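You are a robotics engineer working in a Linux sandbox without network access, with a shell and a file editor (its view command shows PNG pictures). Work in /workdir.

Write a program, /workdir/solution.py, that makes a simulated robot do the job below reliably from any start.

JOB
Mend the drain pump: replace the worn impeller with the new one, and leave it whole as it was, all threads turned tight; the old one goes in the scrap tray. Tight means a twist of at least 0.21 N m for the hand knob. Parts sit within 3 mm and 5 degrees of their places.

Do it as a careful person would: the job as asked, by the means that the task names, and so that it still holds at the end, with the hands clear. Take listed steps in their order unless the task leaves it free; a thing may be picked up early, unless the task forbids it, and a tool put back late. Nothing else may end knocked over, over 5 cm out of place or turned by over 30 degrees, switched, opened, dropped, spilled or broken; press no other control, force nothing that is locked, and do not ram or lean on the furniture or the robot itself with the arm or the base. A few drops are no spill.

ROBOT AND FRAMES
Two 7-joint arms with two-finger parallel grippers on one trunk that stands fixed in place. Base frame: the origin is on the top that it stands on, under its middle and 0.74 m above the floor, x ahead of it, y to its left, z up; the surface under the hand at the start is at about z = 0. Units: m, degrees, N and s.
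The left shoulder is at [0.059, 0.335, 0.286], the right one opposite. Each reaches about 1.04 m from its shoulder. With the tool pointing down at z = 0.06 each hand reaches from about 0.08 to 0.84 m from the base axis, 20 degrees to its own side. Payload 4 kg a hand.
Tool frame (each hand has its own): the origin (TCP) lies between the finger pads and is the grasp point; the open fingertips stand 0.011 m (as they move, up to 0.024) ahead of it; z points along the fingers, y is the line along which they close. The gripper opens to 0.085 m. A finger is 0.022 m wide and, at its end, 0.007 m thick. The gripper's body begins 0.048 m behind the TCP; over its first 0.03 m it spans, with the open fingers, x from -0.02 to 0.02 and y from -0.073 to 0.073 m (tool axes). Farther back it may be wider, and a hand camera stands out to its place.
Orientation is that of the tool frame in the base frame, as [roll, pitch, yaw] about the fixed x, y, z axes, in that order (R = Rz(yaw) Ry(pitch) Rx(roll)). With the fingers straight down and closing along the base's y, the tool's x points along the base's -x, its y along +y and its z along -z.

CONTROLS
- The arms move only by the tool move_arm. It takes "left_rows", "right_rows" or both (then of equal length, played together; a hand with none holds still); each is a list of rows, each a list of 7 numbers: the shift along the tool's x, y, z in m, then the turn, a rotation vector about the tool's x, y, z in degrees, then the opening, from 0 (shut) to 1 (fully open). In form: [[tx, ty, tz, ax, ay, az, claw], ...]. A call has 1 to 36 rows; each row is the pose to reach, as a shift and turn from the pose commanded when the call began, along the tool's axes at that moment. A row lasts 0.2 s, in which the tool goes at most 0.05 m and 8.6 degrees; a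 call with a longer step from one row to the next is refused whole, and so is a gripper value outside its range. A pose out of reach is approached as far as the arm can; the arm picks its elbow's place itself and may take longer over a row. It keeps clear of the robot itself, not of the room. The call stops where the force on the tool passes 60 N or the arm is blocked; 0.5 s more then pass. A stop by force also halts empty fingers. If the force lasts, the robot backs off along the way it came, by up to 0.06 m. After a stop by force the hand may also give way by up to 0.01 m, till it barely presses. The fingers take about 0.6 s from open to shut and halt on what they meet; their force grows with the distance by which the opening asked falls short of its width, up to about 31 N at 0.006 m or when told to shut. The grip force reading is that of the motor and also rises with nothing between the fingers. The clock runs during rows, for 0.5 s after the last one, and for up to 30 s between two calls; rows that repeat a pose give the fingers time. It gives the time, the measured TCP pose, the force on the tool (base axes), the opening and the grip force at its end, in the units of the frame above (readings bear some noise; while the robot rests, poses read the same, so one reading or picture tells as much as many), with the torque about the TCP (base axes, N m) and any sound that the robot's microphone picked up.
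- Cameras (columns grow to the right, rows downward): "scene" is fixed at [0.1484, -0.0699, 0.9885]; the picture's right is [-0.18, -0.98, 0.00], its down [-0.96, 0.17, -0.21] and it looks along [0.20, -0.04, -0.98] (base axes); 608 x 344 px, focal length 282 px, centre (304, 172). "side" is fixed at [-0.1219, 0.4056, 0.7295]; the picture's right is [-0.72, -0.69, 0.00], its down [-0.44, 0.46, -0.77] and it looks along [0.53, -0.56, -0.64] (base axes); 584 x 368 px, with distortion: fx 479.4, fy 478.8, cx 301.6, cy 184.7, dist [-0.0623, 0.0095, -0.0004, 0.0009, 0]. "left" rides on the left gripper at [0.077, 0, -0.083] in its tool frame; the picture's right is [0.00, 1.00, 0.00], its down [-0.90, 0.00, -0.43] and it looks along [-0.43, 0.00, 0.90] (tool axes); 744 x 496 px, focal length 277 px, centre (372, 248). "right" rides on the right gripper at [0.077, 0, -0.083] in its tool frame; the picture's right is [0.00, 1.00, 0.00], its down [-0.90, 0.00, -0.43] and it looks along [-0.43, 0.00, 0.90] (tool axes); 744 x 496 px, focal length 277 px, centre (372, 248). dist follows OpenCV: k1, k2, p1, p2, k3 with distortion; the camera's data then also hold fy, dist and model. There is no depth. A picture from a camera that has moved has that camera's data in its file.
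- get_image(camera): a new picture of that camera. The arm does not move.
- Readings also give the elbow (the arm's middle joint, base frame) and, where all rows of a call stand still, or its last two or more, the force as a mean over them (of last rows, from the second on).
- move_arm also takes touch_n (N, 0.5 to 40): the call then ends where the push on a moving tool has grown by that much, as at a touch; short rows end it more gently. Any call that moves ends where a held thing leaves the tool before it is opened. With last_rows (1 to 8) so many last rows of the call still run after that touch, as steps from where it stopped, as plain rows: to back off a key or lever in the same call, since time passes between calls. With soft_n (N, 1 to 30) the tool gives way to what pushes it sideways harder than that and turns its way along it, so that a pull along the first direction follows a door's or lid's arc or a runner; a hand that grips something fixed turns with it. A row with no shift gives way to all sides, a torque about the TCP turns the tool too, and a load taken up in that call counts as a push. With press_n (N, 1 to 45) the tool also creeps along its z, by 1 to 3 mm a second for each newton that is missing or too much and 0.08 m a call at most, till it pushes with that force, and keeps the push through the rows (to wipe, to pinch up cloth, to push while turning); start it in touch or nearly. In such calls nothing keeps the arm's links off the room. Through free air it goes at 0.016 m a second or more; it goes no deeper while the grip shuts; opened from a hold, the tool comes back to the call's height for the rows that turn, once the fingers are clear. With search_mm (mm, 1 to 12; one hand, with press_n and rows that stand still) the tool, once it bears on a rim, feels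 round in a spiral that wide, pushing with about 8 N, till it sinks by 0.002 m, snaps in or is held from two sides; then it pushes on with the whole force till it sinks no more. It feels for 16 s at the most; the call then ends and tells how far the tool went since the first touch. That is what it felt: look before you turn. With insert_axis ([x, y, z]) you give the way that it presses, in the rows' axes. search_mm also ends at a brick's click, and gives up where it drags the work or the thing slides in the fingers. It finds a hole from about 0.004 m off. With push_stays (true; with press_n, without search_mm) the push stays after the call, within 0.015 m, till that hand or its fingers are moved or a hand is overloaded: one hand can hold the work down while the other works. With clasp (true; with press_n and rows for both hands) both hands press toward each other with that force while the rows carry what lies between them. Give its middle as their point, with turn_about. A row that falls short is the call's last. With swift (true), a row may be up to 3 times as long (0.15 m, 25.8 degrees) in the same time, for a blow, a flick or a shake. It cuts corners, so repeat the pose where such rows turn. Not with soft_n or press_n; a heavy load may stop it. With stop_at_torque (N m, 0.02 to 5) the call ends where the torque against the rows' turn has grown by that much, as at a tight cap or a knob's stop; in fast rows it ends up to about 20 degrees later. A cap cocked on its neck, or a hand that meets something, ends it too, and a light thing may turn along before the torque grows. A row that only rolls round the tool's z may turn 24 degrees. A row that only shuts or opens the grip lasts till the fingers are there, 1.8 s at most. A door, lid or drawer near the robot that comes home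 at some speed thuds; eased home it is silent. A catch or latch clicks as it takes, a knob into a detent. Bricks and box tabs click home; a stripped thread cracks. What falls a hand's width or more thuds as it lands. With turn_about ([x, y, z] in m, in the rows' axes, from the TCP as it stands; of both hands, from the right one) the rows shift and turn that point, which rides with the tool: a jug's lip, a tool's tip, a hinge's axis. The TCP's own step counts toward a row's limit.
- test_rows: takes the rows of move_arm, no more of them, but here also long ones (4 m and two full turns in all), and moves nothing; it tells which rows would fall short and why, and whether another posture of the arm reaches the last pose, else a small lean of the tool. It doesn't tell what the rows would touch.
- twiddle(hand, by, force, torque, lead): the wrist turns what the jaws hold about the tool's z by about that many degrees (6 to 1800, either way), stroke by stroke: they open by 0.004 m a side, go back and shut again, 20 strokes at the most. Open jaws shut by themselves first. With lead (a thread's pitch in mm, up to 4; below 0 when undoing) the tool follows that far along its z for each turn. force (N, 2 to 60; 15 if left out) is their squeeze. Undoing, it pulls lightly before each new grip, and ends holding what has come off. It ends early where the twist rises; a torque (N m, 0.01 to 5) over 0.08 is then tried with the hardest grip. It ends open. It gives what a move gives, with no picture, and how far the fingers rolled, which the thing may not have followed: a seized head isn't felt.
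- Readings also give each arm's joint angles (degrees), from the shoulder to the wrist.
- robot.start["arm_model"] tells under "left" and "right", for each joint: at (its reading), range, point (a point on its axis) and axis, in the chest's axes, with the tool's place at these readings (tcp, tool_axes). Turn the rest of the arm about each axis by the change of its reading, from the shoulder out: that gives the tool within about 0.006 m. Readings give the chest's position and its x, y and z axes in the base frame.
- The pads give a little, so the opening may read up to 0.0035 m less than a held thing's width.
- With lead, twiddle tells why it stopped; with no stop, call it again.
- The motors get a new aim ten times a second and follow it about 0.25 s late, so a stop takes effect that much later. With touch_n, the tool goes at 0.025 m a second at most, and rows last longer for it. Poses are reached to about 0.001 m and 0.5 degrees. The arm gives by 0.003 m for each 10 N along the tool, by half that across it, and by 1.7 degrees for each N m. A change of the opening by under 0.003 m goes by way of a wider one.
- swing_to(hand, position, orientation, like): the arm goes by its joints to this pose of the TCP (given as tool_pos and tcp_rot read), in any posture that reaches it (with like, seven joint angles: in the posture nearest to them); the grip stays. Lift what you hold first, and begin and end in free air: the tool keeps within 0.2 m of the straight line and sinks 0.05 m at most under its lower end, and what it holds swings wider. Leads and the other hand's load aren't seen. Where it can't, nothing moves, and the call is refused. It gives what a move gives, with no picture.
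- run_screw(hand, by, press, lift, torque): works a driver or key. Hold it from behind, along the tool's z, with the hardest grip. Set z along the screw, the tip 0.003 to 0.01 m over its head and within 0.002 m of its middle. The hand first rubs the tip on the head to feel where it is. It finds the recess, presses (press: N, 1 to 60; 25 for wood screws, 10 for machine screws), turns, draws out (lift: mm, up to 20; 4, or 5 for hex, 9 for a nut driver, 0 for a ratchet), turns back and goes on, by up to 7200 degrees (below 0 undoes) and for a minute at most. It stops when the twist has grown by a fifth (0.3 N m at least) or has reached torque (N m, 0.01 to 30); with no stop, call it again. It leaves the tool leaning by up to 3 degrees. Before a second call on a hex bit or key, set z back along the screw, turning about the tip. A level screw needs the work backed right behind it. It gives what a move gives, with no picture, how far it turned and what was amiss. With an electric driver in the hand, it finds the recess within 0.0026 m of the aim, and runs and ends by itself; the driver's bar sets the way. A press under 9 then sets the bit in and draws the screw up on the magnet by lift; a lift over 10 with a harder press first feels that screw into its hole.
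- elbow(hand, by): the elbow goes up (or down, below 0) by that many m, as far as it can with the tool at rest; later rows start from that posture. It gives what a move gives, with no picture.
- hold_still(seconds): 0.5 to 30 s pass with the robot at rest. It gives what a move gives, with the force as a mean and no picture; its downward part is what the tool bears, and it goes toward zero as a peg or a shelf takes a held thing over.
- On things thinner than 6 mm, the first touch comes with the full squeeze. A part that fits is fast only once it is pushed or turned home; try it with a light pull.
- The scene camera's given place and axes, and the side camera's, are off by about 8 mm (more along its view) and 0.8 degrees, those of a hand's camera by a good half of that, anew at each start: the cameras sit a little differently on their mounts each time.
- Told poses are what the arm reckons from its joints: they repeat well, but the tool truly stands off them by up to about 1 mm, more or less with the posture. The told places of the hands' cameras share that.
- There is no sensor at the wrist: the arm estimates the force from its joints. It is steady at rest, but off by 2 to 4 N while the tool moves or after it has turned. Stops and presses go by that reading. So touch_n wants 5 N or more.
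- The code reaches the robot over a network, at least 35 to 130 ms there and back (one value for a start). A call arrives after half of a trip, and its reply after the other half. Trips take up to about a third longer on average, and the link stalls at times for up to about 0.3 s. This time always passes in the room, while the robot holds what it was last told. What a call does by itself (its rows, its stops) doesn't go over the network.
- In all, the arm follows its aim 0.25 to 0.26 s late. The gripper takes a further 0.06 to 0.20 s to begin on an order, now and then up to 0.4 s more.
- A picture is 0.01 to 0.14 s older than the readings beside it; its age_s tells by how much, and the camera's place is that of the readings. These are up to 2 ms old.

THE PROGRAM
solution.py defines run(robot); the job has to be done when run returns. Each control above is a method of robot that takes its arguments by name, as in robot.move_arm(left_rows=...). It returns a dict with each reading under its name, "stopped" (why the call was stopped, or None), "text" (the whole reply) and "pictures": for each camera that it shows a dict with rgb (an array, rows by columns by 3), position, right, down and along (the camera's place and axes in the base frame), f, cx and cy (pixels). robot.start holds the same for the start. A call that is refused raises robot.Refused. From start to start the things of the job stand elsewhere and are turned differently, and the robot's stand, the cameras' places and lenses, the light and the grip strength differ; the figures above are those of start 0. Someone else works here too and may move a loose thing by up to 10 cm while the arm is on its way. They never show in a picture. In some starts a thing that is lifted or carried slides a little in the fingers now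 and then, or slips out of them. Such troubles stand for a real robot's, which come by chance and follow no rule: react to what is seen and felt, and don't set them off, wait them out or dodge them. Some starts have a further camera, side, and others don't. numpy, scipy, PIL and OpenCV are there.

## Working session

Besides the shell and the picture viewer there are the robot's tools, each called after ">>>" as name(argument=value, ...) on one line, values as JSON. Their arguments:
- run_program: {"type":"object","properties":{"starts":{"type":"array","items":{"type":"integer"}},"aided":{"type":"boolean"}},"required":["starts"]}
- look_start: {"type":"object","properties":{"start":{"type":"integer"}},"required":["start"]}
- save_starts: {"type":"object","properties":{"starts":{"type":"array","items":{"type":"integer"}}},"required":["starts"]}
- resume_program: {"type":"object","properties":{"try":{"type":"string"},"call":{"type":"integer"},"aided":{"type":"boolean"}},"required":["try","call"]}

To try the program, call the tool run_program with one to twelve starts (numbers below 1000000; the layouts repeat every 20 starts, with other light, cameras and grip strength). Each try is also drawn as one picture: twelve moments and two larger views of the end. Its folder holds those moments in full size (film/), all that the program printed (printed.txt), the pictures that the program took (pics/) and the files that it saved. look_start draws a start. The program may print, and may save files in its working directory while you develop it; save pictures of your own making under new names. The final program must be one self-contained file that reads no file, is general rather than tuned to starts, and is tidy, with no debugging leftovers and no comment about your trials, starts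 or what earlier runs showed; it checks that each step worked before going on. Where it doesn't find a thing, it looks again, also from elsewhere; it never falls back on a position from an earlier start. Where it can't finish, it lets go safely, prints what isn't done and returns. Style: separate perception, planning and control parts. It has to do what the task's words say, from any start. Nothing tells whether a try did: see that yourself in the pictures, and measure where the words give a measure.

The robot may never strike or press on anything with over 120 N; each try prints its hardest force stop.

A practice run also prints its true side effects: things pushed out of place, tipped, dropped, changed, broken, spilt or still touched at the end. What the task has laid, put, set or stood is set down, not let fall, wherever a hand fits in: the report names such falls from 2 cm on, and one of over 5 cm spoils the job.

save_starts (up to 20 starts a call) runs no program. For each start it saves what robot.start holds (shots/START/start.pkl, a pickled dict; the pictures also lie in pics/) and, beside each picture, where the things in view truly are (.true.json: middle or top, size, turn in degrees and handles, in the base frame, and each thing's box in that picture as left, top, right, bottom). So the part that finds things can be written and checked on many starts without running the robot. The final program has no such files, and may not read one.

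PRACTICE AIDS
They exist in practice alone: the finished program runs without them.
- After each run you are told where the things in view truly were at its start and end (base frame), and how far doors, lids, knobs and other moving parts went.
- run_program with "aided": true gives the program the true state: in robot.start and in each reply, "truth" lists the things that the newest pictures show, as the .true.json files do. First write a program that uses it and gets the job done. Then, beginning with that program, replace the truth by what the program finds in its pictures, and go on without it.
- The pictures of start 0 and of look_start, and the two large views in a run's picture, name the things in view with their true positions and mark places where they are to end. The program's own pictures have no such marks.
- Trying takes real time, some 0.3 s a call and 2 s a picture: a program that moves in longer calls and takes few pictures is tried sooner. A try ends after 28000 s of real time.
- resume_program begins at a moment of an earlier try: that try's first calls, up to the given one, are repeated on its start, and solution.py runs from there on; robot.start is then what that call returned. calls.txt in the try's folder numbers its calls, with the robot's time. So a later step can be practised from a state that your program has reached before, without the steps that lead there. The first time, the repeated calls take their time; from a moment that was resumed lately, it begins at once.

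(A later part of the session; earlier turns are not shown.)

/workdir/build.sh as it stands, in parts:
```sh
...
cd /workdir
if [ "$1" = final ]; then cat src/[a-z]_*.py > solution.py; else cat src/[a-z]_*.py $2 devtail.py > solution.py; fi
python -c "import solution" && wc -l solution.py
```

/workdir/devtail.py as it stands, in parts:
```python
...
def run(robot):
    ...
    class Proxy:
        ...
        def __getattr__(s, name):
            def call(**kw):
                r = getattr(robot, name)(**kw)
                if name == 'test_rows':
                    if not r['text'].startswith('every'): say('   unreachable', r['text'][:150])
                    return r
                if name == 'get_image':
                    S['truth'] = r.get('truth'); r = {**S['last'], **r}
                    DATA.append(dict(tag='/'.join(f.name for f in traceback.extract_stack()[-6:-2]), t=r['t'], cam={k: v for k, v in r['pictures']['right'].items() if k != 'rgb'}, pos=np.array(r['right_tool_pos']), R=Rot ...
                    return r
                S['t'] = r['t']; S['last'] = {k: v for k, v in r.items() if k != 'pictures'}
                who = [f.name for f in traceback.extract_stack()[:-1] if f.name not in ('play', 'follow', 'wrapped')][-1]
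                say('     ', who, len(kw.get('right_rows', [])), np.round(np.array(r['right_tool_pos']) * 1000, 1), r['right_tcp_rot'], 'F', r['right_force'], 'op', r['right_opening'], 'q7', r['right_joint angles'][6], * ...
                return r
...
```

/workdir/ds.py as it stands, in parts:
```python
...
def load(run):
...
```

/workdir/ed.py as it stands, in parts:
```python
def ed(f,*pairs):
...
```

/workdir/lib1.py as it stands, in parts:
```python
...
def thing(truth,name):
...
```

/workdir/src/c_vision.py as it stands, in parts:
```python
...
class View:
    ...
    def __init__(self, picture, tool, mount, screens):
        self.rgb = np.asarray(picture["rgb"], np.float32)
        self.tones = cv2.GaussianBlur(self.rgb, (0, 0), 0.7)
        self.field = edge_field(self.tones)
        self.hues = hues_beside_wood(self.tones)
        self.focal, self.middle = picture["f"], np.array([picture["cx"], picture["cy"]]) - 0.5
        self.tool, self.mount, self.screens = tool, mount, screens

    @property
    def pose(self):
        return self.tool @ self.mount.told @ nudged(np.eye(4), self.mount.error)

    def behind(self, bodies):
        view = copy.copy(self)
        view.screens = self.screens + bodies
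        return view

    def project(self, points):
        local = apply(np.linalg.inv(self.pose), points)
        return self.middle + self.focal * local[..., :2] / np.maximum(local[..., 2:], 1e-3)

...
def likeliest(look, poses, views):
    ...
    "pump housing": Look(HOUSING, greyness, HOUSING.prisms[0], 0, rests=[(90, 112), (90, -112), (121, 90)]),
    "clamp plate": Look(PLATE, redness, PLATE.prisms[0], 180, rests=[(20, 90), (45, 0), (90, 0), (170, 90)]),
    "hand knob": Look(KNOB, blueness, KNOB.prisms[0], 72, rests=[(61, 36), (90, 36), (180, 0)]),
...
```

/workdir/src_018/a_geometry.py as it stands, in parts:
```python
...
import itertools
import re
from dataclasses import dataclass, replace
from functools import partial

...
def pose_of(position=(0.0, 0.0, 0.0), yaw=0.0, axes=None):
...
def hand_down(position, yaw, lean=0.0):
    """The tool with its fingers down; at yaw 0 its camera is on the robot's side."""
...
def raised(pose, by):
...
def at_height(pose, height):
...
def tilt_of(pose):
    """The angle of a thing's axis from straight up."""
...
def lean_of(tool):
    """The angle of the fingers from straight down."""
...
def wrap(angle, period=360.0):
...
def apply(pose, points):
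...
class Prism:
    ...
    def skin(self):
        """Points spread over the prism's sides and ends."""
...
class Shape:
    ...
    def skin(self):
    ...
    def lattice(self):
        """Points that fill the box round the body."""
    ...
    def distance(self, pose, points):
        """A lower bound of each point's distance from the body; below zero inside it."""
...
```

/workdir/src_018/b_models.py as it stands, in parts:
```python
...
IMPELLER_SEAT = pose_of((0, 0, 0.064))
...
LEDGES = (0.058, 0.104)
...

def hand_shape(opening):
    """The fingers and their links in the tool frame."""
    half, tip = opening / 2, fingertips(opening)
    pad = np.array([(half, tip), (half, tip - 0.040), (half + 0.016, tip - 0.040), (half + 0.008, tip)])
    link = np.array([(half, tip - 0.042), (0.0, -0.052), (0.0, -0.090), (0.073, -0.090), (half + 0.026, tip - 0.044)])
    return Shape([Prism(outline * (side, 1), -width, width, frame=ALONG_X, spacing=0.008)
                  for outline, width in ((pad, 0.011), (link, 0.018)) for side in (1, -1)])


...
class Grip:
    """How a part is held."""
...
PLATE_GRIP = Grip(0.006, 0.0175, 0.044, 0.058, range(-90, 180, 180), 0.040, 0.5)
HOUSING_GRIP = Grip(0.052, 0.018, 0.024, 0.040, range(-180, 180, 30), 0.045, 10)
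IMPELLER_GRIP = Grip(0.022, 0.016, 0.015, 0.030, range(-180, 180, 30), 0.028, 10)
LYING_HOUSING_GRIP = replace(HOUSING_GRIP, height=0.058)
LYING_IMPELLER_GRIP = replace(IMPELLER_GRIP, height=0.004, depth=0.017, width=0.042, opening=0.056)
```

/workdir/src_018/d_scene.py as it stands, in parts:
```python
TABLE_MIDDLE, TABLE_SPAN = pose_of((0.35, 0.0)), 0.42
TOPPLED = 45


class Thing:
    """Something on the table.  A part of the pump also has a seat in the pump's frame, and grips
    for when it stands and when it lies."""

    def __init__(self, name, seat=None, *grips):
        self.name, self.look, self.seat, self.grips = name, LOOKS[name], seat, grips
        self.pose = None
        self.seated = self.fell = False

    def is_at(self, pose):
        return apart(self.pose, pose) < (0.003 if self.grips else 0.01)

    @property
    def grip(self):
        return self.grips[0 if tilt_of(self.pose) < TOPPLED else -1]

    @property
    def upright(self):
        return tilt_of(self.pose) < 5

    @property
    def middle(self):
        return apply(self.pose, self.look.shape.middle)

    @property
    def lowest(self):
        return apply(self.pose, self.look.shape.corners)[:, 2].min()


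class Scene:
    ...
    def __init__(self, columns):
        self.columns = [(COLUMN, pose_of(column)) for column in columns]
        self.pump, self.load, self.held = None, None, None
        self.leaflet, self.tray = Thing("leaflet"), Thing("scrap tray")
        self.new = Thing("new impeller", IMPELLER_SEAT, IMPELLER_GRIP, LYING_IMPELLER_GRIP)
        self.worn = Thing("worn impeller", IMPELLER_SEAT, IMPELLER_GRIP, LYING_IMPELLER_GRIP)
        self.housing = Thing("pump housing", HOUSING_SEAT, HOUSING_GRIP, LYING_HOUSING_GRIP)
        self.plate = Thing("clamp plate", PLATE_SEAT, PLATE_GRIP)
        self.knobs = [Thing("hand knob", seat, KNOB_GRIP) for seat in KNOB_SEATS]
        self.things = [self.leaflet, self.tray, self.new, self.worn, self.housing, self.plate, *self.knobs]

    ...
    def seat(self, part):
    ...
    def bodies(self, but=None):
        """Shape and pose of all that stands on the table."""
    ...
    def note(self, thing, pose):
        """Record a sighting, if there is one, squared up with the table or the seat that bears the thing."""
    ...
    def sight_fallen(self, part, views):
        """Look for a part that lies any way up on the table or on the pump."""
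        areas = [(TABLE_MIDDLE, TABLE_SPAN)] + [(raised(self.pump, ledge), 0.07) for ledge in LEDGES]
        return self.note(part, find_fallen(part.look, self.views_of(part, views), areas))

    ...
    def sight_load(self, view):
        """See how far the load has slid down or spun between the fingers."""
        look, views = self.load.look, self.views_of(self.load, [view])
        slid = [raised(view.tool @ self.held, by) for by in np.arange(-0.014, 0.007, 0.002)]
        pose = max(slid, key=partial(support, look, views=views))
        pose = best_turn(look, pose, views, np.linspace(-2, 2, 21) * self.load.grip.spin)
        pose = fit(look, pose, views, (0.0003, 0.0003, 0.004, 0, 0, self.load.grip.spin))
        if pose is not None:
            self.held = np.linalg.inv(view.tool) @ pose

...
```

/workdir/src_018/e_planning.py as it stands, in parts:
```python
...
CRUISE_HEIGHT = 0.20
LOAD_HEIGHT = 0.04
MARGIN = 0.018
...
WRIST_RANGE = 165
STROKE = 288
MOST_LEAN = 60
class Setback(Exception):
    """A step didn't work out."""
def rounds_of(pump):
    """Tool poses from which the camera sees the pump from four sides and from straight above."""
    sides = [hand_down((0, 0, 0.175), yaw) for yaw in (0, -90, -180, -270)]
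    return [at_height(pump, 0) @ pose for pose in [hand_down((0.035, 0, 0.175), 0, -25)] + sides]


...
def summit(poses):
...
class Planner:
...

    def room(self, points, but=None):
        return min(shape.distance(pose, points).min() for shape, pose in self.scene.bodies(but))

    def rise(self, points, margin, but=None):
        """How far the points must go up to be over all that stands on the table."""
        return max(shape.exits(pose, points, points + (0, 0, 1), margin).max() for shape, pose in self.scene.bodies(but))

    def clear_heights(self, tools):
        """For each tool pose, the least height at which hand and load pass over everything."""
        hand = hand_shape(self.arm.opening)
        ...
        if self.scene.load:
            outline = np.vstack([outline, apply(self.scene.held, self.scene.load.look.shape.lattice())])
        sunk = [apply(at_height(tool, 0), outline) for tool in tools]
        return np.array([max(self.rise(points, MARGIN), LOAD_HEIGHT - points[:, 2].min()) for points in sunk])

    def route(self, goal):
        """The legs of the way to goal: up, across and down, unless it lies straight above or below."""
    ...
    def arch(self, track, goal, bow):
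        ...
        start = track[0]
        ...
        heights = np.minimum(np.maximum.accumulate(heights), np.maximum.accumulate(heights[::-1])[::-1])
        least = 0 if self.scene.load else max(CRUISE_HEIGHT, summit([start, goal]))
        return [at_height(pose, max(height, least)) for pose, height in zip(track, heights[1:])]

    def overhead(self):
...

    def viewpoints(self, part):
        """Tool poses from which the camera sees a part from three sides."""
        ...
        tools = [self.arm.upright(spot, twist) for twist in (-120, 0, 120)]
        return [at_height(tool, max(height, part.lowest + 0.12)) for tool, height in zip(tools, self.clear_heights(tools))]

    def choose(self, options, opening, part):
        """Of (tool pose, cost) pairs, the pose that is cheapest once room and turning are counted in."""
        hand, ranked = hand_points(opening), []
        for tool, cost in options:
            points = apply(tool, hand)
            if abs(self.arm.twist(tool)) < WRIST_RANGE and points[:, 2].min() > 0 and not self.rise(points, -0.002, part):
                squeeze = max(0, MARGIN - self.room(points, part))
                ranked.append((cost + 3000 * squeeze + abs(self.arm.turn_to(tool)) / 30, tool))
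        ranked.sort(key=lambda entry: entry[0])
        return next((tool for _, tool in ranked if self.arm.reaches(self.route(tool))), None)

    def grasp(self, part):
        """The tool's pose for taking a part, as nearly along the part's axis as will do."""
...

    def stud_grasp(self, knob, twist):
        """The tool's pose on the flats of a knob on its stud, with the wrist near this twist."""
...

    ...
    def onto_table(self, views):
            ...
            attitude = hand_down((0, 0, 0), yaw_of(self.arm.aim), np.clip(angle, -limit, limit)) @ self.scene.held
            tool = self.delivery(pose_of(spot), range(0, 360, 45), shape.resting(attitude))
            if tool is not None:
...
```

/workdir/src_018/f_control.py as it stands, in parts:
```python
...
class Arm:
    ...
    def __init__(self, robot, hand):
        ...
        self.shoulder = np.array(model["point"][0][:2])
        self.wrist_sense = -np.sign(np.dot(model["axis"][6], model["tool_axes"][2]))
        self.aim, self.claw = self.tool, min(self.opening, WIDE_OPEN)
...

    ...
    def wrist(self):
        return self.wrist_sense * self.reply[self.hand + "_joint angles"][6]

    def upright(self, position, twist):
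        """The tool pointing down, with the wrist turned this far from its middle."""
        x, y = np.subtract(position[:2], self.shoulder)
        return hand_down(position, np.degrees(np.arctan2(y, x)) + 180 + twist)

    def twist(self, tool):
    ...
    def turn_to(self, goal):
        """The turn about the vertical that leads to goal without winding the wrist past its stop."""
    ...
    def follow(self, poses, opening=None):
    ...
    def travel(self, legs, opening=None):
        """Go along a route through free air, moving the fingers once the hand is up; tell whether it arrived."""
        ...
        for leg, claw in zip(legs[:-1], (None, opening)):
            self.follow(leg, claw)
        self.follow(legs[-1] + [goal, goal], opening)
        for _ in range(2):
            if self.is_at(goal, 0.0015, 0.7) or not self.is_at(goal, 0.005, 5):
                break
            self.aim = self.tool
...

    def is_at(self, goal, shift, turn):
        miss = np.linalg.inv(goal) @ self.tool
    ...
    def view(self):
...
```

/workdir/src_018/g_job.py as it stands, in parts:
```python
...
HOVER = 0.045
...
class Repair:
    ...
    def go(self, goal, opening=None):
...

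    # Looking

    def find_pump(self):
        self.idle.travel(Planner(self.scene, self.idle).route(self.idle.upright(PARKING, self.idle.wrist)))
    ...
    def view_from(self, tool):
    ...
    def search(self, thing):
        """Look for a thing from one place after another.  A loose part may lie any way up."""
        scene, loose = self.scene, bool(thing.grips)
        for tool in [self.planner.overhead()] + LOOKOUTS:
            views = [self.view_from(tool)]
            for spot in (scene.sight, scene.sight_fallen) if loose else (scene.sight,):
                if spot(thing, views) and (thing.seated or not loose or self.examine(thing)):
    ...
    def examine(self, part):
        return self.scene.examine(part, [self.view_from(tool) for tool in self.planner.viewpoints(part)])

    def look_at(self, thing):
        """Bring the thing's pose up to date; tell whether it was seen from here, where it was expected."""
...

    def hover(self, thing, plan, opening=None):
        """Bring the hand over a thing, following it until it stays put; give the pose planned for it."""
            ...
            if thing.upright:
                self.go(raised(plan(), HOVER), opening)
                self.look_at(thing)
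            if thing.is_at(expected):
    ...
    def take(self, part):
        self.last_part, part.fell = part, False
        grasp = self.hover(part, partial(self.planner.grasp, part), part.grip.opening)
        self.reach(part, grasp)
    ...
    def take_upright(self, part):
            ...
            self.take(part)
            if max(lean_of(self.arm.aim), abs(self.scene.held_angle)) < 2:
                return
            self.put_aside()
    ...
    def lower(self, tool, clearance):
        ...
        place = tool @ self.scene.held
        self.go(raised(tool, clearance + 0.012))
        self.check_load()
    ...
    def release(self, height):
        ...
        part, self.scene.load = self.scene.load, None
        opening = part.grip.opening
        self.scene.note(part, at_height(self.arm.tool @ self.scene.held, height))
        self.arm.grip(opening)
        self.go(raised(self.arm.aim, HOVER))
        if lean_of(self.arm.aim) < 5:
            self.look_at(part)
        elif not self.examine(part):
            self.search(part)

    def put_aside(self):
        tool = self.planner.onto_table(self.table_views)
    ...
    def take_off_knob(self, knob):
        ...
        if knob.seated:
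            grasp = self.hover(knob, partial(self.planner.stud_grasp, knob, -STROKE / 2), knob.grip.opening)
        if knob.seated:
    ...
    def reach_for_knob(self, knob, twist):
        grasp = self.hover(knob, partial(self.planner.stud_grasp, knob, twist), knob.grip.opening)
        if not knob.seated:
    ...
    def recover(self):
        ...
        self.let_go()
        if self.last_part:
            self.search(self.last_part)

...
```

```bash
cd /workdir && cat p21.sh t21.py; cat t17.py | head -60; grep -n "Setback" runs/018_start132/log.txt; grep -E "choose|==|Setback|unreach" runs/018_start132/log.txt | sed -n '/fit the pump housing/,/fit the clamp/p' | cut -c1-200
```

```text
export OMP_NUM_THREADS=1 OPENBLAS_NUM_THREADS=1; (timeout 575 python t21.py 0 "$@" > o0.txt 2>&1 &  timeout 575 python t21.py 1 "$@" > o1.txt 2>&1; wait); sort -k3,4 o0.txt o1.txt
from dev import *
from t17 import layout
import os,time,re
def cases(pats):
    out=[]
    for r in sorted(os.listdir('runs')):
        if r[:3] not in pats: continue
        d,m,pump=load2(r); best={}
        for l in open(f'runs/{r}/log.txt'):
            k=re.search(r'examine (\w+ \w+) .* tilt (\d+).* pic (\d+)',l)
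            if not k or int(k[2])<5: continue
            i=int(k[3]); T=[t for t in d[i]['truth'] if t['name']==k[1] and t['tilt']==int(k[2])][0]
            dist=np.linalg.norm(T['centre'][:2]-d[i]['pos'][:2]); key=(k[1],round(int(k[2])/4))
            if dist<.13 and dist<best.get(key,[9])[0]: best[key]=(dist,r,i,T)
        out+=best.values()
    return out
def setup(r,i,T):
    d,m,pump=load2(r); sc=layout(int(r[9:])%20)
    for th in sc.things[2:]: th.pose=None
    seen={}
    for e in d[i-2:i+1]:
        for o in [o for o in e['truth'] if 'centre' in o]: seen[o['name'],tuple(np.round(o['centre'],2))]=o
    for o in seen.values():
        th=[t for t in sc.things[2:] if t.name==o['name'] and t.pose is None]
        if th and o['tilt']<5: th[0].pose=tpose(dict(truth=[o],pos=np.zeros(3)),o['name'])
    return sc,sc.views_of(None,[mkview(e,m) for e in d[i-2:i+1]]),pose_of(d[i]['pos'][:2])
if __name__=='__main__':
  ims=[]
  for dist,r,i,T in cases(sys.argv[2].split(','))[int(sys.argv[1])::2]:
    if len(sys.argv)>3 and not re.search(sys.argv[3],r+' '+T['name']): continue
    sc,V,c=setup(r,i,T); L=LOOKS[T['name']]; t0=time.time()
    P=find_fallen(L,V,[(c,0.15)]+[(raised(sc.pump,l),.08) for l in LEDGES])
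    print(r,i,T['name'],T['tilt'],'off%.0f'%(dist*1000),'none' if P is None else 'd%.0f t%.0f a%.2f'%(1000*np.linalg.norm((apply(P,L.shape.middle+([-.0138,0,0] if 'hous' in T['name'] else 0))-T['centre'])),tilt_of(P),agreement(L,P,V)),'%.0fs'%(time.time()-t0),flush=True)
from dev import *
import json,time,pickle
def layout(i):
    T={}
    for f in glob.glob(f'shots/{i}/pics/*.true.json'):
        j=json.load(open(f))
        for t in (j if isinstance(j,list) else j.get('things',j)): T[t['name']]=t
    sc=Scene([(.06,-.33),(.06,.33),(0,0)]); sc.place_pump(pose_of(T['clamp plate']['centre'][:2]))
    for th in (sc.leaflet,sc.tray,sc.new):
        t=T[th.name]; th.pose=pose_of(t['centre'][:2],t['yaw']+90)
    sc.leaflet.pose=sc.leaflet.pose@pose_of((-.0965,0))
    sc.bare=lambda p,v:np.ones(len(p))
    return sc
class A(Arm):
    def __init__(s): s.shoulder=np.array([.06,-.33]); s.claw=0
    opening=0.03
    wrist=property(lambda s:s.twist(s.aim))
    def reaches(s,l): return True
def px(p): return np.c_[(0.45-p[:,1])*450,(0.7-p[:,0])*450].astype(np.int32)
if __name__=='__main__':
  ims=[]
  for i in range(20):
    sc=layout(i); a=A(); pl=Planner(sc,a); im=np.full((330,400,3),255,np.uint8); t0=time.time()
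    for p in (*sc.knobs,sc.plate,sc.housing,sc.worn):
        g=p.grip.tool(p.pose,-90); sc.load=p; sc.held=np.linalg.inv(g)@p.pose; a.aim=raised(g,p.grip.draw)
        t=pl.into_tray() if p is sc.worn else pl.onto_table([]); R=pl.route(t); print('%.0f'%(1000*summit(R[1])),end=' '); p.pose=t@sc.held; sc.load=None
        cv2.polylines(im,[px(np.array([q[:3,3] for l in R for q in l]))],False,(255,0,0) if max(q[2,3] for q in R[1])>.23 else (0,160,0))
    for s,P in sc.bodies(): cv2.polylines(im,[cv2.convexHull(px(apply(P,s.corners)))],True,(0,0,0))
    for r in (.23,.71): cv2.polylines(im,[px(circle(r,.06,-.33))],True,(180,180,255))
    cv2.putText(im,str(i),(5,15),0,.5,(0,0,0)); ims.append(im); print('t%.1f'%(time.time()-t0))
  sheet(ims,'v/m1.png',5)
384: 484.2 Setback: the pump housing can't be fitted with this grasp
 463.5 == fit the pump housing
 463.5    choose (139.5 99.7 70.0 y0.3 t180) pic 32 0.1s
 468.2    choose (131.6 15.5 70.0 y59.7 t180) pic 33 0.4s
 475.6    choose (131.7 15.4 70.0 y59.8 t180) pic 34 0.1s
 484.2    choose None pic 35 0.0s
 484.2 Setback: the pump housing can't be fitted with this grasp
 488.3    choose (250.0 -60.0 70.0 y14.8 t180) pic 36 0.4s
 543.3 == fit the pump housing
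 543.3    choose (250.1 -60.0 70.0 y-45.3 t180) pic 43 0.1s
 577.9    choose (250.2 -59.6 70.0 y-45.3 t180) pic 44 0.1s
 586.8    choose (324.3 100.2 128.0 y-0.0 t180) pic 45 0.1s
 604.4 == fit the clamp plate
```

```bash
cd /workdir && cp -r src src_019 && python - <<'E'
from ed import ed
ed('src/b_models.py',
'''LYING_HOUSING_GRIP = replace(HOUSING_GRIP, height=0.058)
LYING_IMPELLER_GRIP = replace(IMPELLER_GRIP, height=0.004, depth=0.017, width=0.042, opening=0.056)
''','''OUTLET_END_GRIP = replace(OUTLET_GRIP, height=0.059)
SHELL_GRIP = replace(OUTLET_GRIP, height=0.026, depth=0.015, width=0.058, opening=0.072)
DISC_GRIP = replace(HUB_GRIP, height=0.004, depth=0.017, width=0.042, opening=0.056)
''',
'HOUSING_GRIP = Grip(','OUTLET_GRIP = Grip(',
'IMPELLER_GRIP = Grip(','HUB_GRIP = Grip(',
'''def hand_shape(opening):''','''@lru_cache(maxsize=32)
def hand_shape(opening):''')
ed('src/a_geometry.py','from functools import partial','from functools import lru_cache, partial','import re\n','import re\nfrom contextlib import suppress\n')
ed('src/c_vision.py','rests=[(20, 90), (45, 0), (90, 0), (170, 90)]','rests=[(12, 90), (30, 90), (45, 0), (170, 90)]')
ed('src/d_scene.py',
'''TOPPLED = 45
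''','',
'''    """Something on the table.  A part of the pump also has a seat in the pump's frame, and grips
    for when it stands and when it lies."""
''','''    """Something on the table.  A part of the pump also has a seat in the pump's frame, and grips:
    the first is for fitting it, the others for picking it up after a fall."""
''',
'''        self.pose = None
        self.seated''','''        self.pose, self.grip = None, grips[0] if grips else None
        self.seated''',
'''    @property
    def grip(self):
        return self.grips[0 if tilt_of(self.pose) < TOPPLED else -1]

''','',
'"new impeller", IMPELLER_SEAT, IMPELLER_GRIP, LYING_IMPELLER_GRIP','"new impeller", IMPELLER_SEAT, HUB_GRIP, DISC_GRIP',
'"worn impeller", IMPELLER_SEAT, IMPELLER_GRIP, LYING_IMPELLER_GRIP','"worn impeller", IMPELLER_SEAT, HUB_GRIP, DISC_GRIP',
'HOUSING_GRIP, LYING_HOUSING_GRIP','OUTLET_GRIP, OUTLET_END_GRIP, SHELL_GRIP',
'''        areas = [(TABLE_MIDDLE, TABLE_SPAN)] + [(raised(self.pump, ledge), 0.07) for ledge in LEDGES]
''','''        areas = [(TABLE_MIDDLE, TABLE_SPAN)] + [(raised(self.pump, ledge), 0.08) for ledge in LEDGES]
        if part.pose is not None:
            areas.append((pose_of(part.middle[:2]), 0.15))
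''',
'''        slid = [raised(view.tool @ self.held, by) for by in np.arange(-0.014, 0.007, 0.002)]
        pose = max(slid, key=partial(support, look, views=views))
''','''        pose = likeliest(look, [raised(view.tool @ self.held, by) for by in np.arange(-0.022, 0.007, 0.002)], views)
''')
ed('src/f_control.py',
'''self.wrist_sense = ''','''self.sense = ''',
'''return self.wrist_sense *''','''return self.sense *''',
'''    def upright(self, position, twist):
        """The tool pointing down, with the wrist turned this far from its middle."""
        x, y = np.subtract(position[:2], self.shoulder)
        return hand_down(position, np.degrees(np.arctan2(y, x)) + 180 + twist)
''','''    def bearing(self, position):
        x, y = np.subtract(position[:2], self.shoulder)
        return np.degrees(np.arctan2(y, x))

    def upright(self, position, twist):
        """The tool pointing down, with the wrist turned this far from its middle."""
        return hand_down(position, self.bearing(position) + 180 + twist)
''',
'''    def is_at(self, goal, shift, turn):''','''    def swing(self, position):
        """Go by the joints to a place in free air, with the fingers down and the elbow up and ahead."""
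        twist = np.clip(self.wrist, -STROKE / 2, STROKE / 2)
        angles = Rotation.from_matrix(self.upright(position, twist)[:3, :3]).as_euler("xyz", degrees=True)
        posture = [self.sense * self.bearing(position), 25, 0, 80, 0, 80, self.sense * twist]
        with suppress(self.robot.Refused):
            self.reply = self.robot.swing_to(hand=self.hand, position=list(position), orientation=angles.tolist(),
                                             like=np.array(posture).tolist())
            self.aim = self.tool

    def is_at(self, goal, shift, turn):''')
E
grep -n "TOPPLED\|MOST_LEAN\|LOOKOUTS\|rounds_of" src/*
```

```text
src/e_planning.py:8:LOOKOUTS = [hand_down((0.30, y, 0.33), yaw) for y, yaw in ((-0.12, 0), (0.12, 0), (0.15, 180), (-0.15, 180))]
src/e_planning.py:12:MOST_LEAN = 60
src/e_planning.py:19:def rounds_of(pump):
src/e_planning.py:105:        if TOPPLED < tilt_of(part.pose) < 180 - TOPPLED:
src/e_planning.py:110:            limit = np.clip(angle, MOST_LEAN / 2, MOST_LEAN) + 5
src/e_planning.py:159:        for limit, spot in itertools.product((MOST_LEAN, 45, 30), spots):
src/g_job.py:46:        for lookout in LOOKOUTS:
src/g_job.py:50:                views = [self.view_from(tool) for tool in rounds_of(pump)]
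src/g_job.py:71:        for tool in [self.planner.overhead()] + LOOKOUTS:
src/g_job.py:281:        if not scene.looks_whole([self.view_from(tool) for tool in rounds_of(scene.pump)[1:3]]):
src/g_job.py:310:        self.go(LOOKOUTS[0], WIDE_OPEN)
```

```bash
cd /workdir && python - <<'E'
from ed import ed
ed('src/b_models.py',
'OUTLET_END_GRIP = replace(OUTLET_GRIP, height=0.059)','OUTLET_END_GRIP = replace(OUTLET_GRIP, height=0.059, yaws=range(-180, 180, 15))',
'SHELL_GRIP = replace(OUTLET_GRIP,','SHELL_GRIP = replace(OUTLET_END_GRIP,',
'width=0.042, opening=0.056)','width=0.042, opening=0.056, yaws=range(-180, 180, 15))')
ed('src/f_control.py',
'''    def swing(self, position):
        """Go by the joints to a place in free air, with the fingers down and the elbow up and ahead."""
        twist = np.clip(self.wrist, -STROKE / 2, STROKE / 2)
        angles = Rotation.from_matrix(self.upright(position, twist)[:3, :3]).as_euler("xyz", degrees=True)
        posture = [self.sense * self.bearing(position), 25, 0, 80, 0, 80, self.sense * twist]
        with suppress(self.robot.Refused):
            self.reply = self.robot.swing_to(hand=self.hand, position=list(position), orientation=angles.tolist(),
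                                             like=np.array(posture).tolist())
            self.aim = self.tool
''','''    def swing(self, goal):
        """Go by the joints to an upright pose in free air, into the posture with the elbow up and ahead."""
        angles = Rotation.from_matrix(goal[:3, :3]).as_euler("xyz", degrees=True)
        posture = np.array([self.sense * self.bearing(goal[:3, 3]), 25, 0, 80, 0, 80, self.sense * self.twist(goal)])
        with suppress(self.robot.Refused):
            self.reply = self.robot.swing_to(hand=self.hand, position=goal[:3, 3].tolist(),
                                             orientation=angles.tolist(), like=posture.tolist())
            self.aim = self.tool
''',
'''            self.follow(leg, claw)
        self.follow(legs[-1]''','''            self.follow(leg, claw)
            if not self.is_at(leg[-1], 0.015, 8):
                self.aim = self.tool
                return False
        self.follow(legs[-1]''')
ed('src/e_planning.py',
'''LOOKOUTS = [hand_down((0.30, y, 0.33), yaw) for y, yaw in ((-0.12, 0), (0.12, 0), (0.15, 180), (-0.15, 180))]
PARKING = (0.36, 0.50, 0.42)
''','''SAG = 0.008
LOOKOUTS = [hand_down((x, y, 0.33), yaw)
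            for x, y, yaw in ((0.30, -0.05, 0), (0.30, 0.18, 0), (0.36, 0.15, 180), (0.38, -0.15, 180))]
HOME, PARKING = (0.36, 0.0, 0.40), (0.36, 0.50, 0.42)
''',
'MOST_LEAN = 60','MOST_LEAN = 50',
'''    sides = [hand_down((0, 0, 0.175), yaw) for yaw in (0, -90, -180, -270)]
    return [at_height(pump, 0) @ pose for pose in [hand_down((0.035, 0, 0.175), 0, -25)] + sides]
''','''    stops = ((0, 0, 0), (0.035, 0, -25), (0, -90, 0), (0, -180, 0), (0, -270, 0))
    return [at_height(pump, 0) @ hand_down((x, 0, 0.175), yaw, lean) for x, yaw, lean in stops]
''',
'''    def room(self, points, but=None):''','''    def room(self, points, but):''',
'''    def rise(self, points, margin, but=None):''','''    def rise(self, points, margin):''',
'''margin).max() for shape, pose in self.scene.bodies(but))''','''margin).max() for shape, pose in self.scene.bodies())''',
'''            outline = np.vstack([outline, apply(self.scene.held, self.scene.load.look.shape.lattice())])
''','''            outline = np.vstack([outline, apply(self.scene.held, self.scene.load.look.shape.lattice()) + (0, 0, SAG)])
''',
'LOAD_HEIGHT = 0.04','LOAD_HEIGHT = 0.035',
'''        least = 0 if self.scene.load else max(CRUISE_HEIGHT, summit([start, goal]))
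        return [at_height(pose, max(height, least)) for pose, height in zip(track, heights[1:])]
''','''        least = np.linspace(*np.maximum(CRUISE_HEIGHT, heights[[0, -1]]), len(track)) * (self.scene.load is None)
        return [at_height(pose, height) for pose, height in zip(track, np.maximum(least, heights[1:-1]))]
''',
'''    def viewpoints(self, part):''','''    def home(self):
        return self.arm.upright(HOME, np.clip(self.arm.wrist, -STROKE / 2, STROKE / 2))

    def viewpoints(self, part):''',
'''        """Of (tool pose, cost) pairs, the pose that is cheapest once room and turning are counted in."""''',
'''        """Of (tool pose, cost) pairs, the pose that is cheapest once room and the wrist's ease are counted in."""''',
'''not self.rise(points, -0.002, part):
                squeeze = max(0, MARGIN - self.room(points, part))
                ranked.append((cost + 3000 * squeeze + abs(self.arm.turn_to(tool)) / 30, tool))
''','''not self.rise(points, -0.002):
                squeeze = max(0, MARGIN - self.room(points, part))
                bend = abs(tool[:3, 2] @ pose_of(yaw=self.arm.bearing(tool[:3, 3]))[:3, 0])
                ranked.append((cost + 3000 * squeeze + 40 * bend + abs(self.arm.turn_to(tool)) / 30, tool))
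''')
s=open('src/e_planning.py').read()
a=s.index('    def grasp(self, part):'); b=s.index('    def stud_grasp')
s=s[:a]+'''    def grasps(self, part, grip, angle):
        """Tool poses at an angle to a part's axis in which the pads close on nothing but the grip, with their costs."""
        shape, shut = part.look.shape, hand_shape(grip.width).skin()
        most_lean = np.clip(angle, MOST_LEAN / 2, MOST_LEAN) + 5
        for yaw, way in itertools.product(grip.yaws, {angle, -angle}):
            tool = grip.tool(part.pose, yaw, way)
            if lean_of(tool) < most_lean and shape.distance(part.pose, apply(tool, shut)).min() > -0.002:
                twist_at_seat = wrap(self.arm.twist(grip.tool(self.scene.seat(part), yaw)), shape.period)
                yield tool, (abs(wrap(yaw, shape.period)) * grip.spin / 30 + 200 * abs(tool[2, 1])
                             + 40 * (abs(twist_at_seat) > WRIST_RANGE - grip.spin))

    def grasp(self, part):
        """Choose the grip for a part; give the tool's pose for it, as nearly along the part's axis as will do."""
        for angle, grip in itertools.product(range(0, 181, 10), part.grips):
            tool = self.choose(self.grasps(part, grip, angle), grip.opening, part)
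            if tool is not None:
                part.grip = grip
                return tool
        raise Setback(f"the hand can't get at the {part.name}")

'''+s[b:]
open('src/e_planning.py','w').write(s)
ed('src/e_planning.py','itertools.product((MOST_LEAN, 45, 30), spots)','itertools.product((MOST_LEAN, 35), spots)',
'range(0, 360, 45), shape.resting','range(0, 360, 30), shape.resting')
ed('src/g_job.py',
'''    # Looking

''','''    def go_home(self):
        """Bring the hand up into free air and the arm into its working posture."""
        self.arm.travel(self.planner.route(self.planner.home()))
        if self.arm.tool[2, 3] > HOME[2] - 0.06:
            self.arm.swing(self.planner.home())

    # Looking

''',
'''        for lookout in LOOKOUTS:
            overview =''','''        for lookout in LOOKOUTS:
            self.go_home()
            overview =''',
'''        """Look for a thing from one place after another.  A loose part may lie any way up."""
        scene, loose = self.scene, bool(thing.grips)
        for tool in [self.planner.overhead()] + LOOKOUTS:
            views = [self.view_from(tool)]
''','''        """Look for a thing round its last place, from high up and round the pump.  A part may lie any way up."""
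        scene, loose = self.scene, bool(thing.grips)
        nearby = [] if thing.pose is None else [self.planner.viewpoints(thing)]
        for tools in nearby + [LOOKOUTS, rounds_of(scene.pump)]:
            views = [self.view_from(tool) for tool in tools]
''',
'''    def hover(self, thing, plan, opening=None):''','''    def hover(self, thing, plan):''',
'''                self.go(raised(plan(), HOVER), opening)
''','''                self.go(raised(plan(), HOVER), None if self.scene.load else thing.grip.opening)
''',
'partial(self.planner.grasp, part), part.grip.opening)','partial(self.planner.grasp, part))',
'knob, -STROKE / 2), knob.grip.opening)','knob, -STROKE / 2))',
'knob, twist), knob.grip.opening)','knob, twist))',
'''            if max(lean_of(self.arm.aim), abs(self.scene.held_angle)) < 2:
''','''            if part.grip is part.grips[0] and max(lean_of(self.arm.aim), abs(self.scene.held_angle)) < 2:
''',
'clearance + 0.012','clearance + 0.02',
'''        opening = part.grip.opening
        self.scene.note(part, at_height(self.arm.tool @ self.scene.held, height))
        self.arm.grip(opening)
        self.go(raised(self.arm.aim, HOVER))
        if lean_of(self.arm.aim) < 5:
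            self.look_at(part)
        elif not self.examine(part):
            self.search(part)
''','''        self.scene.note(part, at_height(self.arm.tool @ self.scene.held, height))
        self.arm.grip(part.grip.opening)
        self.go(raised(self.arm.aim, HOVER))
        if lean_of(self.arm.aim) > 5:
            self.go_home()
            self.search(part)
        else:
            self.look_at(part)
''',
'rounds_of(scene.pump)[1:3]','rounds_of(scene.pump)[:3:2]',
'''        if self.last_part:
            self.search''','''        self.go_home()
        if self.last_part:
            self.search''')
E
./build.sh && python t17.py
```

```text
1568 solution.py
188 188 180 209 177 t1.5
188 188 180 209 177 t1.5
174 188 180 209 177 t1.7
174 188 180 209 177 t1.4
188 188 180 209 177 t1.5
188 174 180 209 177 t3.1
188 174 180 209 177 t1.8
174 188 180 209 177 t1.5
188 188 180 209 177 t2.9
188 188 180 209 177 t1.9
188 174 204 209 177 t1.7
188 188 180 209 177 t1.4
188 188 180 209 177 t1.4
188 188 180 209 177 t1.5
188 188 180 209 177 t1.5
188 174 180 209 177 t1.8
188 188 180 209 177 t1.6
174 188 180 209 177 t1.4
188 188 180 209 177 t1.5
188 174 180 209 177 t1.6
```

```bash
cd /workdir && python - <<'E'
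from ed import ed
ed('src/e_planning.py',
'''    def viewpoints(self, part):
        """Tool poses from which the camera sees a part from three sides."""
        away = part.middle''','''    def viewpoints(self, thing, least_height):
        """Tool poses from which the camera sees a thing from three sides."""
        away = thing.middle''',
'max(height, part.lowest + 0.12)','max(height, least_height)')
ed('src/g_job.py','self.planner.viewpoints(thing)','self.planner.viewpoints(thing, CRUISE_HEIGHT)',
'''        return self.scene.examine(part, [self.view_from(tool) for tool in self.planner.viewpoints(part)])
''','''        tools = self.planner.viewpoints(part, part.lowest + 0.12)
        return self.scene.examine(part, [self.view_from(tool) for tool in tools])
''')
ed('devtail.py',"""'q7', r['right_joint angles'][6]""","""'q', np.round(r['right_joint angles']).astype(int).tolist()""")
E
./build.sh dev e9.py
```

```text
1596 solution.py
```

>>> run_program(starts=[123,0,2,4,6,7,9,10,11,12], aided=true)

```text
start 123: the program ran to its end; ended at 1301 s after 657 calls; force stops 0; side effects: none; picture: runs/020_start123/film.png
truly, at the start (base frame, m): new impeller middle [0.229, -0.178, 0.014], turned 99.0 degrees; pump housing middle [0.311, 0.0, 0.094], turned -90.0 degrees; clamp plate middle [0.325, 0.0, 0.108], turned -90.0 degrees; hand knob middle [0.325, 0.046, 0.116], turned -90.0 degrees; hand knob middle [0.325, -0.046, 0.116], turned -90.0 degrees; bomba scrap top [0.395, -0.29, 0.004], turned -90.0 degrees; leaflet middle [0.54, 0.044, 0.133], turned -82.0 degrees; scrap tray middle [0.395, -0.29, 0.012], turned -90.0 degrees
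truly, at the end (base frame, m): new impeller middle [0.325, 0.0, 0.078], turned 90.0 degrees; pump housing middle [0.311, -0.001, 0.094], turned -90.0 degrees; clamp plate middle [0.325, -0.001, 0.108], turned -90.0 degrees; hand knob middle [0.325, 0.046, 0.116], turned 52.0 degrees; hand knob middle [0.325, -0.046, 0.116], turned 128.0 degrees; worn impeller middle [0.395, -0.291, 0.018], turned -121.0 degrees; bomba scrap top [0.395, -0.29, 0.004], turned -90.0 degrees; leaflet middle [0.54, 0.044, 0.133], turned -82.0 degrees; scrap tray middle [0.395, -0.29, 0.012], turned -90.0 degrees
 536.4 Setback: dropped on purpose
 800.2 Setback: dropped on purpose
 909.2 Setback: dropped on purpose
1301.0 The pump is mended.

start 0: the program ran to its end; ended at 1329 s after 677 calls; force stops 0; side effects: none; picture: runs/020_start0/film.png
truly, at the start (base frame, m): new impeller middle [0.231, 0.039, 0.014], turned -157.0 degrees; pump housing middle [0.311, 0.0, 0.094], turned -90.0 degrees; clamp plate middle [0.325, 0.0, 0.108], turned -90.0 degrees; hand knob middle [0.325, 0.046, 0.116], turned -90.0 degrees; hand knob middle [0.325, -0.046, 0.116], turned -90.0 degrees; bomba scrap top [0.383, -0.173, 0.004], turned 22.0 degrees; leaflet middle [0.588, -0.029, 0.133], turned -89.0 degrees; scrap tray middle [0.383, -0.173, 0.012], turned 22.0 degrees
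truly, at the end (base frame, m): new impeller middle [0.325, 0.0, 0.078], turned 179.0 degrees; pump housing middle [0.311, 0.0, 0.094], turned -90.0 degrees; clamp plate middle [0.325, 0.0, 0.108], turned -90.0 degrees; hand knob middle [0.325, 0.046, 0.116], turned 124.0 degrees; hand knob middle [0.325, -0.046, 0.116], turned 123.0 degrees; worn impeller middle [0.383, -0.172, 0.018], turned -98.0 degrees; bomba scrap top [0.383, -0.173, 0.004], turned 22.0 degrees; scrap tray middle [0.383, -0.173, 0.012], turned 22.0 degrees; leaflet middle [0.588, -0.029, 0.133], turned -89.0 degrees
 193.6 Setback: dropped on purpose
 411.0 Setback: dropped on purpose
 598.0 Setback: dropped on purpose
1329.1 The pump is mended.

start 2: the program ran to its end; ended at 1334 s after 684 calls; force stops 0; side effects: none; picture: runs/020_start2/film.png
truly, at the start (base frame, m): new impeller middle [0.19, 0.168, 0.014], turned 56.0 degrees; pump housing middle [0.261, 0.05, 0.094], turned -90.0 degrees; clamp plate middle [0.275, 0.05, 0.108], turned -90.0 degrees; hand knob middle [0.275, 0.096, 0.116], turned -90.0 degrees; hand knob middle [0.275, 0.004, 0.116], turned -90.0 degrees; bomba scrap top [0.327, -0.159, 0.004], turned -91.0 degrees; leaflet middle [0.517, -0.029, 0.133], turned -94.0 degrees; scrap tray middle [0.327, -0.159, 0.012], turned -91.0 degrees
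truly, at the end (base frame, m): new impeller middle [0.275, 0.05, 0.078], turned 90.0 degrees; pump housing middle [0.261, 0.05, 0.094], turned -90.0 degrees; clamp plate middle [0.275, 0.05, 0.108], turned -90.0 degrees; hand knob middle [0.275, 0.096, 0.116], turned 40.0 degrees; hand knob middle [0.275, 0.004, 0.116], turned 65.0 degrees; worn impeller middle [0.329, -0.158, 0.018], turned 177.0 degrees; bomba scrap top [0.327, -0.159, 0.004], turned -91.0 degrees; leaflet middle [0.517, -0.029, 0.133], turned -94.0 degrees; scrap tray middle [0.327, -0.159, 0.012], turned -91.0 degrees
 437.9 Setback: dropped on purpose
 671.7 Setback: dropped on purpose
 890.1 Setback: dropped on purpose
1333.5 The pump is mended.

start 4: the program ran to its end; ended at 1359 s after 671 calls; force stops 0; side effects: none; picture: runs/020_start4/film.png
truly, at the start (base frame, m): new impeller middle [0.42, 0.09, 0.014], turned 167.0 degrees; pump housing middle [0.311, 0.05, 0.094], turned -90.0 degrees; clamp plate middle [0.325, 0.05, 0.108], turned -90.0 degrees; hand knob middle [0.325, 0.096, 0.116], turned -90.0 degrees; hand knob middle [0.325, 0.004, 0.116], turned -90.0 degrees; bomba scrap top [0.389, -0.093, 0.004], turned 151.0 degrees; scrap tray middle [0.389, -0.093, 0.012], turned 151.0 degrees; leaflet middle [0.602, 0.091, 0.133], turned -92.0 degrees
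truly, at the end (base frame, m): new impeller middle [0.325, 0.05, 0.078], turned -178.0 degrees; pump housing middle [0.311, 0.05, 0.094], turned -90.0 degrees; clamp plate middle [0.325, 0.05, 0.108], turned -90.0 degrees; hand knob middle [0.325, 0.096, 0.116], turned 20.0 degrees; hand knob middle [0.325, 0.004, 0.116], turned 15.0 degrees; worn impeller middle [0.389, -0.093, 0.018], turned -89.0 degrees; bomba scrap top [0.389, -0.093, 0.004], turned 151.0 degrees; scrap tray middle [0.389, -0.093, 0.012], turned 151.0 degrees; leaflet middle [0.602, 0.091, 0.133], turned -92.0 degrees
 440.5 Setback: dropped on purpose
 525.0 Setback: dropped on purpose
 671.6 Setback: dropped on purpose
1358.5 The pump is mended.

start 6: the program ran to its end; ended at 1171 s after 493 calls; force stops 0; side effects: none; picture: runs/020_start6/film.png
truly, at the start (base frame, m): new impeller middle [0.133, 0.067, 0.014], turned -173.0 degrees; pump housing middle [0.261, 0.15, 0.094], turned -90.0 degrees; clamp plate middle [0.275, 0.15, 0.108], turned -90.0 degrees; hand knob middle [0.275, 0.196, 0.116], turned -90.0 degrees; hand knob middle [0.275, 0.104, 0.116], turned -90.0 degrees; bomba scrap top [0.345, -0.14, 0.004], turned -90.0 degrees; scrap tray middle [0.345, -0.14, 0.012], turned -90.0 degrees; leaflet middle [0.499, 0.233, 0.133], turned -72.0 degrees
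truly, at the end (base frame, m): new impeller middle [0.275, 0.15, 0.078], turned -179.0 degrees; pump housing middle [0.149, 0.11, 0.024], turned 68.0 degrees; clamp plate middle [0.51, -0.1, 0.008], turned -60.0 degrees; hand knob middle [0.39, 0.099, 0.013], turned -33.0 degrees; hand knob middle [0.22, 0.031, 0.013], turned 83.0 degrees; worn impeller middle [0.345, -0.141, 0.018], turned -90.0 degrees; bomba scrap top [0.345, -0.14, 0.004], turned -90.0 degrees; scrap tray middle [0.345, -0.14, 0.012], turned -90.0 degrees; leaflet middle [0.499, 0.233, 0.133], turned -72.0 degrees
 523.5 Setback: dropped on purpose
 672.9 Setback: the arm fell short of its aim
 924.1 Setback: the fingers met something on the way to the pump housing
1043.7 Setback: the fingers met something on the way to the pump housing
1165.5 Setback: the fingers met something on the way to the pump housing
1171.2 Not done: fit the pump housing; fit the clamp plate; start hand knob 1 on its stud; run hand knob 1 down; start hand knob 2 on its stud; run hand knob 2 down; turn both hand knobs tight; check the finished work

start 7: the program ran to its end; ended at 1481 s after 776 calls; force stops 0; side effects: none; picture: runs/020_start7/film.png
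truly, at the start (base frame, m): new impeller middle [0.214, 0.09, 0.014], turned 125.0 degrees; pump housing middle [0.311, 0.1, 0.094], turned -90.0 degrees; clamp plate middle [0.325, 0.1, 0.108], turned -90.0 degrees; hand knob middle [0.325, 0.146, 0.116], turned -90.0 degrees; hand knob middle [0.325, 0.054, 0.116], turned -90.0 degrees; bomba scrap top [0.395, -0.19, 0.004], turned -90.0 degrees; scrap tray middle [0.395, -0.19, 0.012], turned -90.0 degrees; leaflet middle [0.599, 0.102, 0.133], turned -94.0 degrees
truly, at the end (base frame, m): new impeller middle [0.325, 0.1, 0.078], turned 90.0 degrees; pump housing middle [0.311, 0.1, 0.094], turned -90.0 degrees; clamp plate middle [0.326, 0.1, 0.108], turned -90.0 degrees; hand knob middle [0.325, 0.146, 0.116], turned 22.0 degrees; hand knob middle [0.325, 0.054, 0.116], turned -152.0 degrees; worn impeller middle [0.396, -0.191, 0.018], turned -89.0 degrees; bomba scrap top [0.395, -0.19, 0.004], turned -90.0 degrees; scrap tray middle [0.395, -0.19, 0.012], turned -90.0 degrees; leaflet middle [0.599, 0.102, 0.133], turned -94.0 degrees
 396.4 Setback: dropped on purpose
 934.6 Setback: dropped on purpose
1014.5 Setback: dropped on purpose
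1480.9 The pump is mended.

start 9: the program ran to its end; ended at 2320 s after 918 calls; force stops 0; side effects: bomba knob1 on the floor; picture: runs/020_start9/film.png
truly, at the start (base frame, m): new impeller middle [0.346, 0.003, 0.014], turned 48.0 degrees; pump housing middle [0.311, 0.15, 0.094], turned -90.0 degrees; clamp plate middle [0.325, 0.15, 0.108], turned -90.0 degrees; hand knob middle [0.325, 0.196, 0.116], turned -90.0 degrees; hand knob middle [0.325, 0.104, 0.116], turned -90.0 degrees; bomba scrap top [0.198, -0.065, 0.004], turned -162.0 degrees; leaflet middle [0.541, 0.135, 0.133], turned -86.0 degrees; scrap tray middle [0.198, -0.065, 0.012], turned -162.0 degrees
truly, at the end (base frame, m): new impeller middle [0.325, 0.15, 0.078], turned 90.0 degrees; pump housing middle [0.311, 0.15, 0.094], turned -90.0 degrees; clamp plate middle [0.326, 0.15, 0.108], turned -90.0 degrees; hand knob middle [0.202, 0.173, 0.015], turned 5.0 degrees; hand knob middle [-0.349, -0.004, -0.727], turned 78.0 degrees; worn impeller middle [0.197, -0.064, 0.018], turned -102.0 degrees; bomba scrap top [0.198, -0.065, 0.004], turned -162.0 degrees; scrap tray middle [0.198, -0.065, 0.012], turned -162.0 degrees; leaflet middle [0.541, 0.135, 0.133], turned -86.0 degrees
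 352.5 Setback: dropped on purpose
 538.6 Setback: the fingers missed the hand knob
 859.2 Setback: dropped on purpose
1571.1 Setback: the hand knob is nowhere to be seen
1778.0 Setback: the hand knob is nowhere to be seen
1946.1 Setback: the hand knob is nowhere to be seen
2111.0 Setback: the hand knob is nowhere to be seen
2278.9 Setback: the hand knob is nowhere to be seen
2320.0 Not done: start hand knob 1 on its stud; run hand knob 1 down; start hand knob 2 on its stud; run hand knob 2 down; turn both hand knobs tight; check the finished work

start 10: the program ran to its end; ended at 1520 s after 520 calls; force stops 0; side effects: none; picture: runs/020_start10/film.png
truly, at the start (base frame, m): new impeller middle [0.225, 0.03, 0.014], turned -44.0 degrees; pump housing middle [0.211, 0.15, 0.094], turned -90.0 degrees; clamp plate middle [0.225, 0.15, 0.108], turned -90.0 degrees; hand knob middle [0.225, 0.196, 0.116], turned -90.0 degrees; hand knob middle [0.225, 0.104, 0.116], turned -90.0 degrees; bomba scrap top [0.295, -0.14, 0.004], turned -90.0 degrees; scrap tray middle [0.295, -0.14, 0.012], turned -90.0 degrees; leaflet middle [0.443, 0.208, 0.133], turned -80.0 degrees
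truly, at the end (base frame, m): new impeller middle [0.225, 0.03, 0.014], turned -44.0 degrees; pump housing middle [0.21, 0.15, 0.094], turned -90.0 degrees; clamp plate middle [0.288, 0.085, 0.023], turned -105.0 degrees; hand knob middle [0.311, 0.01, 0.013], turned -111.0 degrees; hand knob middle [0.27, -0.03, 0.013], turned 54.0 degrees; bomba scrap top [0.295, -0.14, 0.004], turned -90.0 degrees; scrap tray middle [0.295, -0.14, 0.012], turned -90.0 degrees; leaflet middle [0.443, 0.208, 0.133], turned -80.0 degrees
 364.0 Setback: dropped on purpose
 650.0 Setback: the hand can't get at the clamp plate
 960.1 Setback: the hand can't get at the clamp plate
1170.2 Setback: the hand can't get at the clamp plate
1485.4 Setback: the clamp plate is nowhere to be seen
1520.2 Not done: take off the clamp plate; take off the pump housing; put the worn impeller in the scrap tray; fit the new impeller; fit the pump housing; fit the clamp plate; start hand knob 1 on its stud; run hand knob 1 down; start hand knob 2 on its stud; run hand knob 2 down; turn both hand knobs tight; check the finished work

start 11: the program ran to its end; ended at 945 s after 396 calls; force stops 0; side effects: none; picture: runs/020_start11/film.png
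truly, at the start (base frame, m): new impeller middle [0.135, -0.05, 0.014], turned 177.0 degrees; pump housing middle [0.311, 0.1, 0.094], turned -90.0 degrees; clamp plate middle [0.325, 0.1, 0.108], turned -90.0 degrees; hand knob middle [0.325, 0.146, 0.116], turned -90.0 degrees; hand knob middle [0.325, 0.054, 0.116], turned -90.0 degrees; worn impeller middle [0.325, 0.1, 0.078], turned -90.0 degrees; bomba scrap top [0.395, -0.19, 0.004], turned -90.0 degrees; scrap tray middle [0.395, -0.19, 0.012], turned -90.0 degrees; leaflet middle [0.575, 0.176, 0.133], turned -81.0 degrees
truly, at the end (base frame, m): new impeller middle [0.135, -0.05, 0.014], turned 177.0 degrees; pump housing middle [0.405, -0.041, 0.036], turned -90.0 degrees; clamp plate middle [0.26, -0.07, 0.008], turned -90.0 degrees; hand knob middle [0.229, 0.151, 0.013], turned 24.0 degrees; hand knob middle [0.247, 0.049, 0.013], turned 48.0 degrees; worn impeller middle [0.291, 0.142, 0.071], turned 175.0 degrees; bomba scrap top [0.395, -0.19, 0.004], turned -90.0 degrees; scrap tray middle [0.395, -0.19, 0.012], turned -90.0 degrees; leaflet middle [0.575, 0.176, 0.133], turned -81.0 degrees
 337.1 Setback: dropped on purpose
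 482.3 Setback: dropped on purpose
 600.7 Setback: the fingers met something on the way to the worn impeller
 711.9 Setback: the arm fell short of its aim
 827.0 Setback: the arm fell short of its aim
 938.8 Setback: the arm fell short of its aim
 944.8 Not done: put the worn impeller in the scrap tray; fit the new impeller; fit the pump housing; fit the clamp plate; start hand knob 1 on its stud; run hand knob 1 down; start hand knob 2 on its stud; run hand knob 2 down; turn both hand knobs tight; check the finished work

start 12: the program ran to its end; ended at 1791 s after 890 calls; force stops 0; side effects: none; picture: runs/020_start12/film.png
truly, at the start (base frame, m): new impeller middle [0.268, -0.022, 0.014], turned 98.0 degrees; pump housing middle [0.311, 0.1, 0.094], turned -90.0 degrees; clamp plate middle [0.325, 0.1, 0.108], turned -90.0 degrees; hand knob middle [0.325, 0.146, 0.116], turned -90.0 degrees; hand knob middle [0.325, 0.054, 0.116], turned -90.0 degrees; worn impeller middle [0.325, 0.1, 0.078], turned -90.0 degrees; bomba scrap top [0.395, -0.19, 0.004], turned -90.0 degrees; leaflet middle [0.521, 0.111, 0.133], turned -89.0 degrees; scrap tray middle [0.395, -0.19, 0.012], turned -90.0 degrees
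truly, at the end (base frame, m): new impeller middle [0.325, 0.1, 0.078], turned 180.0 degrees; pump housing middle [0.311, 0.1, 0.094], turned -90.0 degrees; clamp plate middle [0.326, 0.1, 0.108], turned -90.0 degrees; hand knob middle [0.325, 0.146, 0.116], turned 24.0 degrees; hand knob middle [0.325, 0.054, 0.116], turned -89.0 degrees; worn impeller middle [0.397, -0.19, 0.018], turned -77.0 degrees; bomba scrap top [0.395, -0.19, 0.004], turned -90.0 degrees; leaflet middle [0.521, 0.111, 0.133], turned -89.0 degrees; scrap tray middle [0.395, -0.19, 0.012], turned -90.0 degrees
 354.7 Setback: dropped on purpose
 576.8 Setback: the pump housing came down on something
 594.1 Setback: the pump housing came down on something
 610.3 Setback: the pump housing came down on something
 626.5 Setback: the pump housing came down on something
 897.7 Setback: dropped on purpose
1292.8 Setback: dropped on purpose
1790.6 The pump is mended.
```

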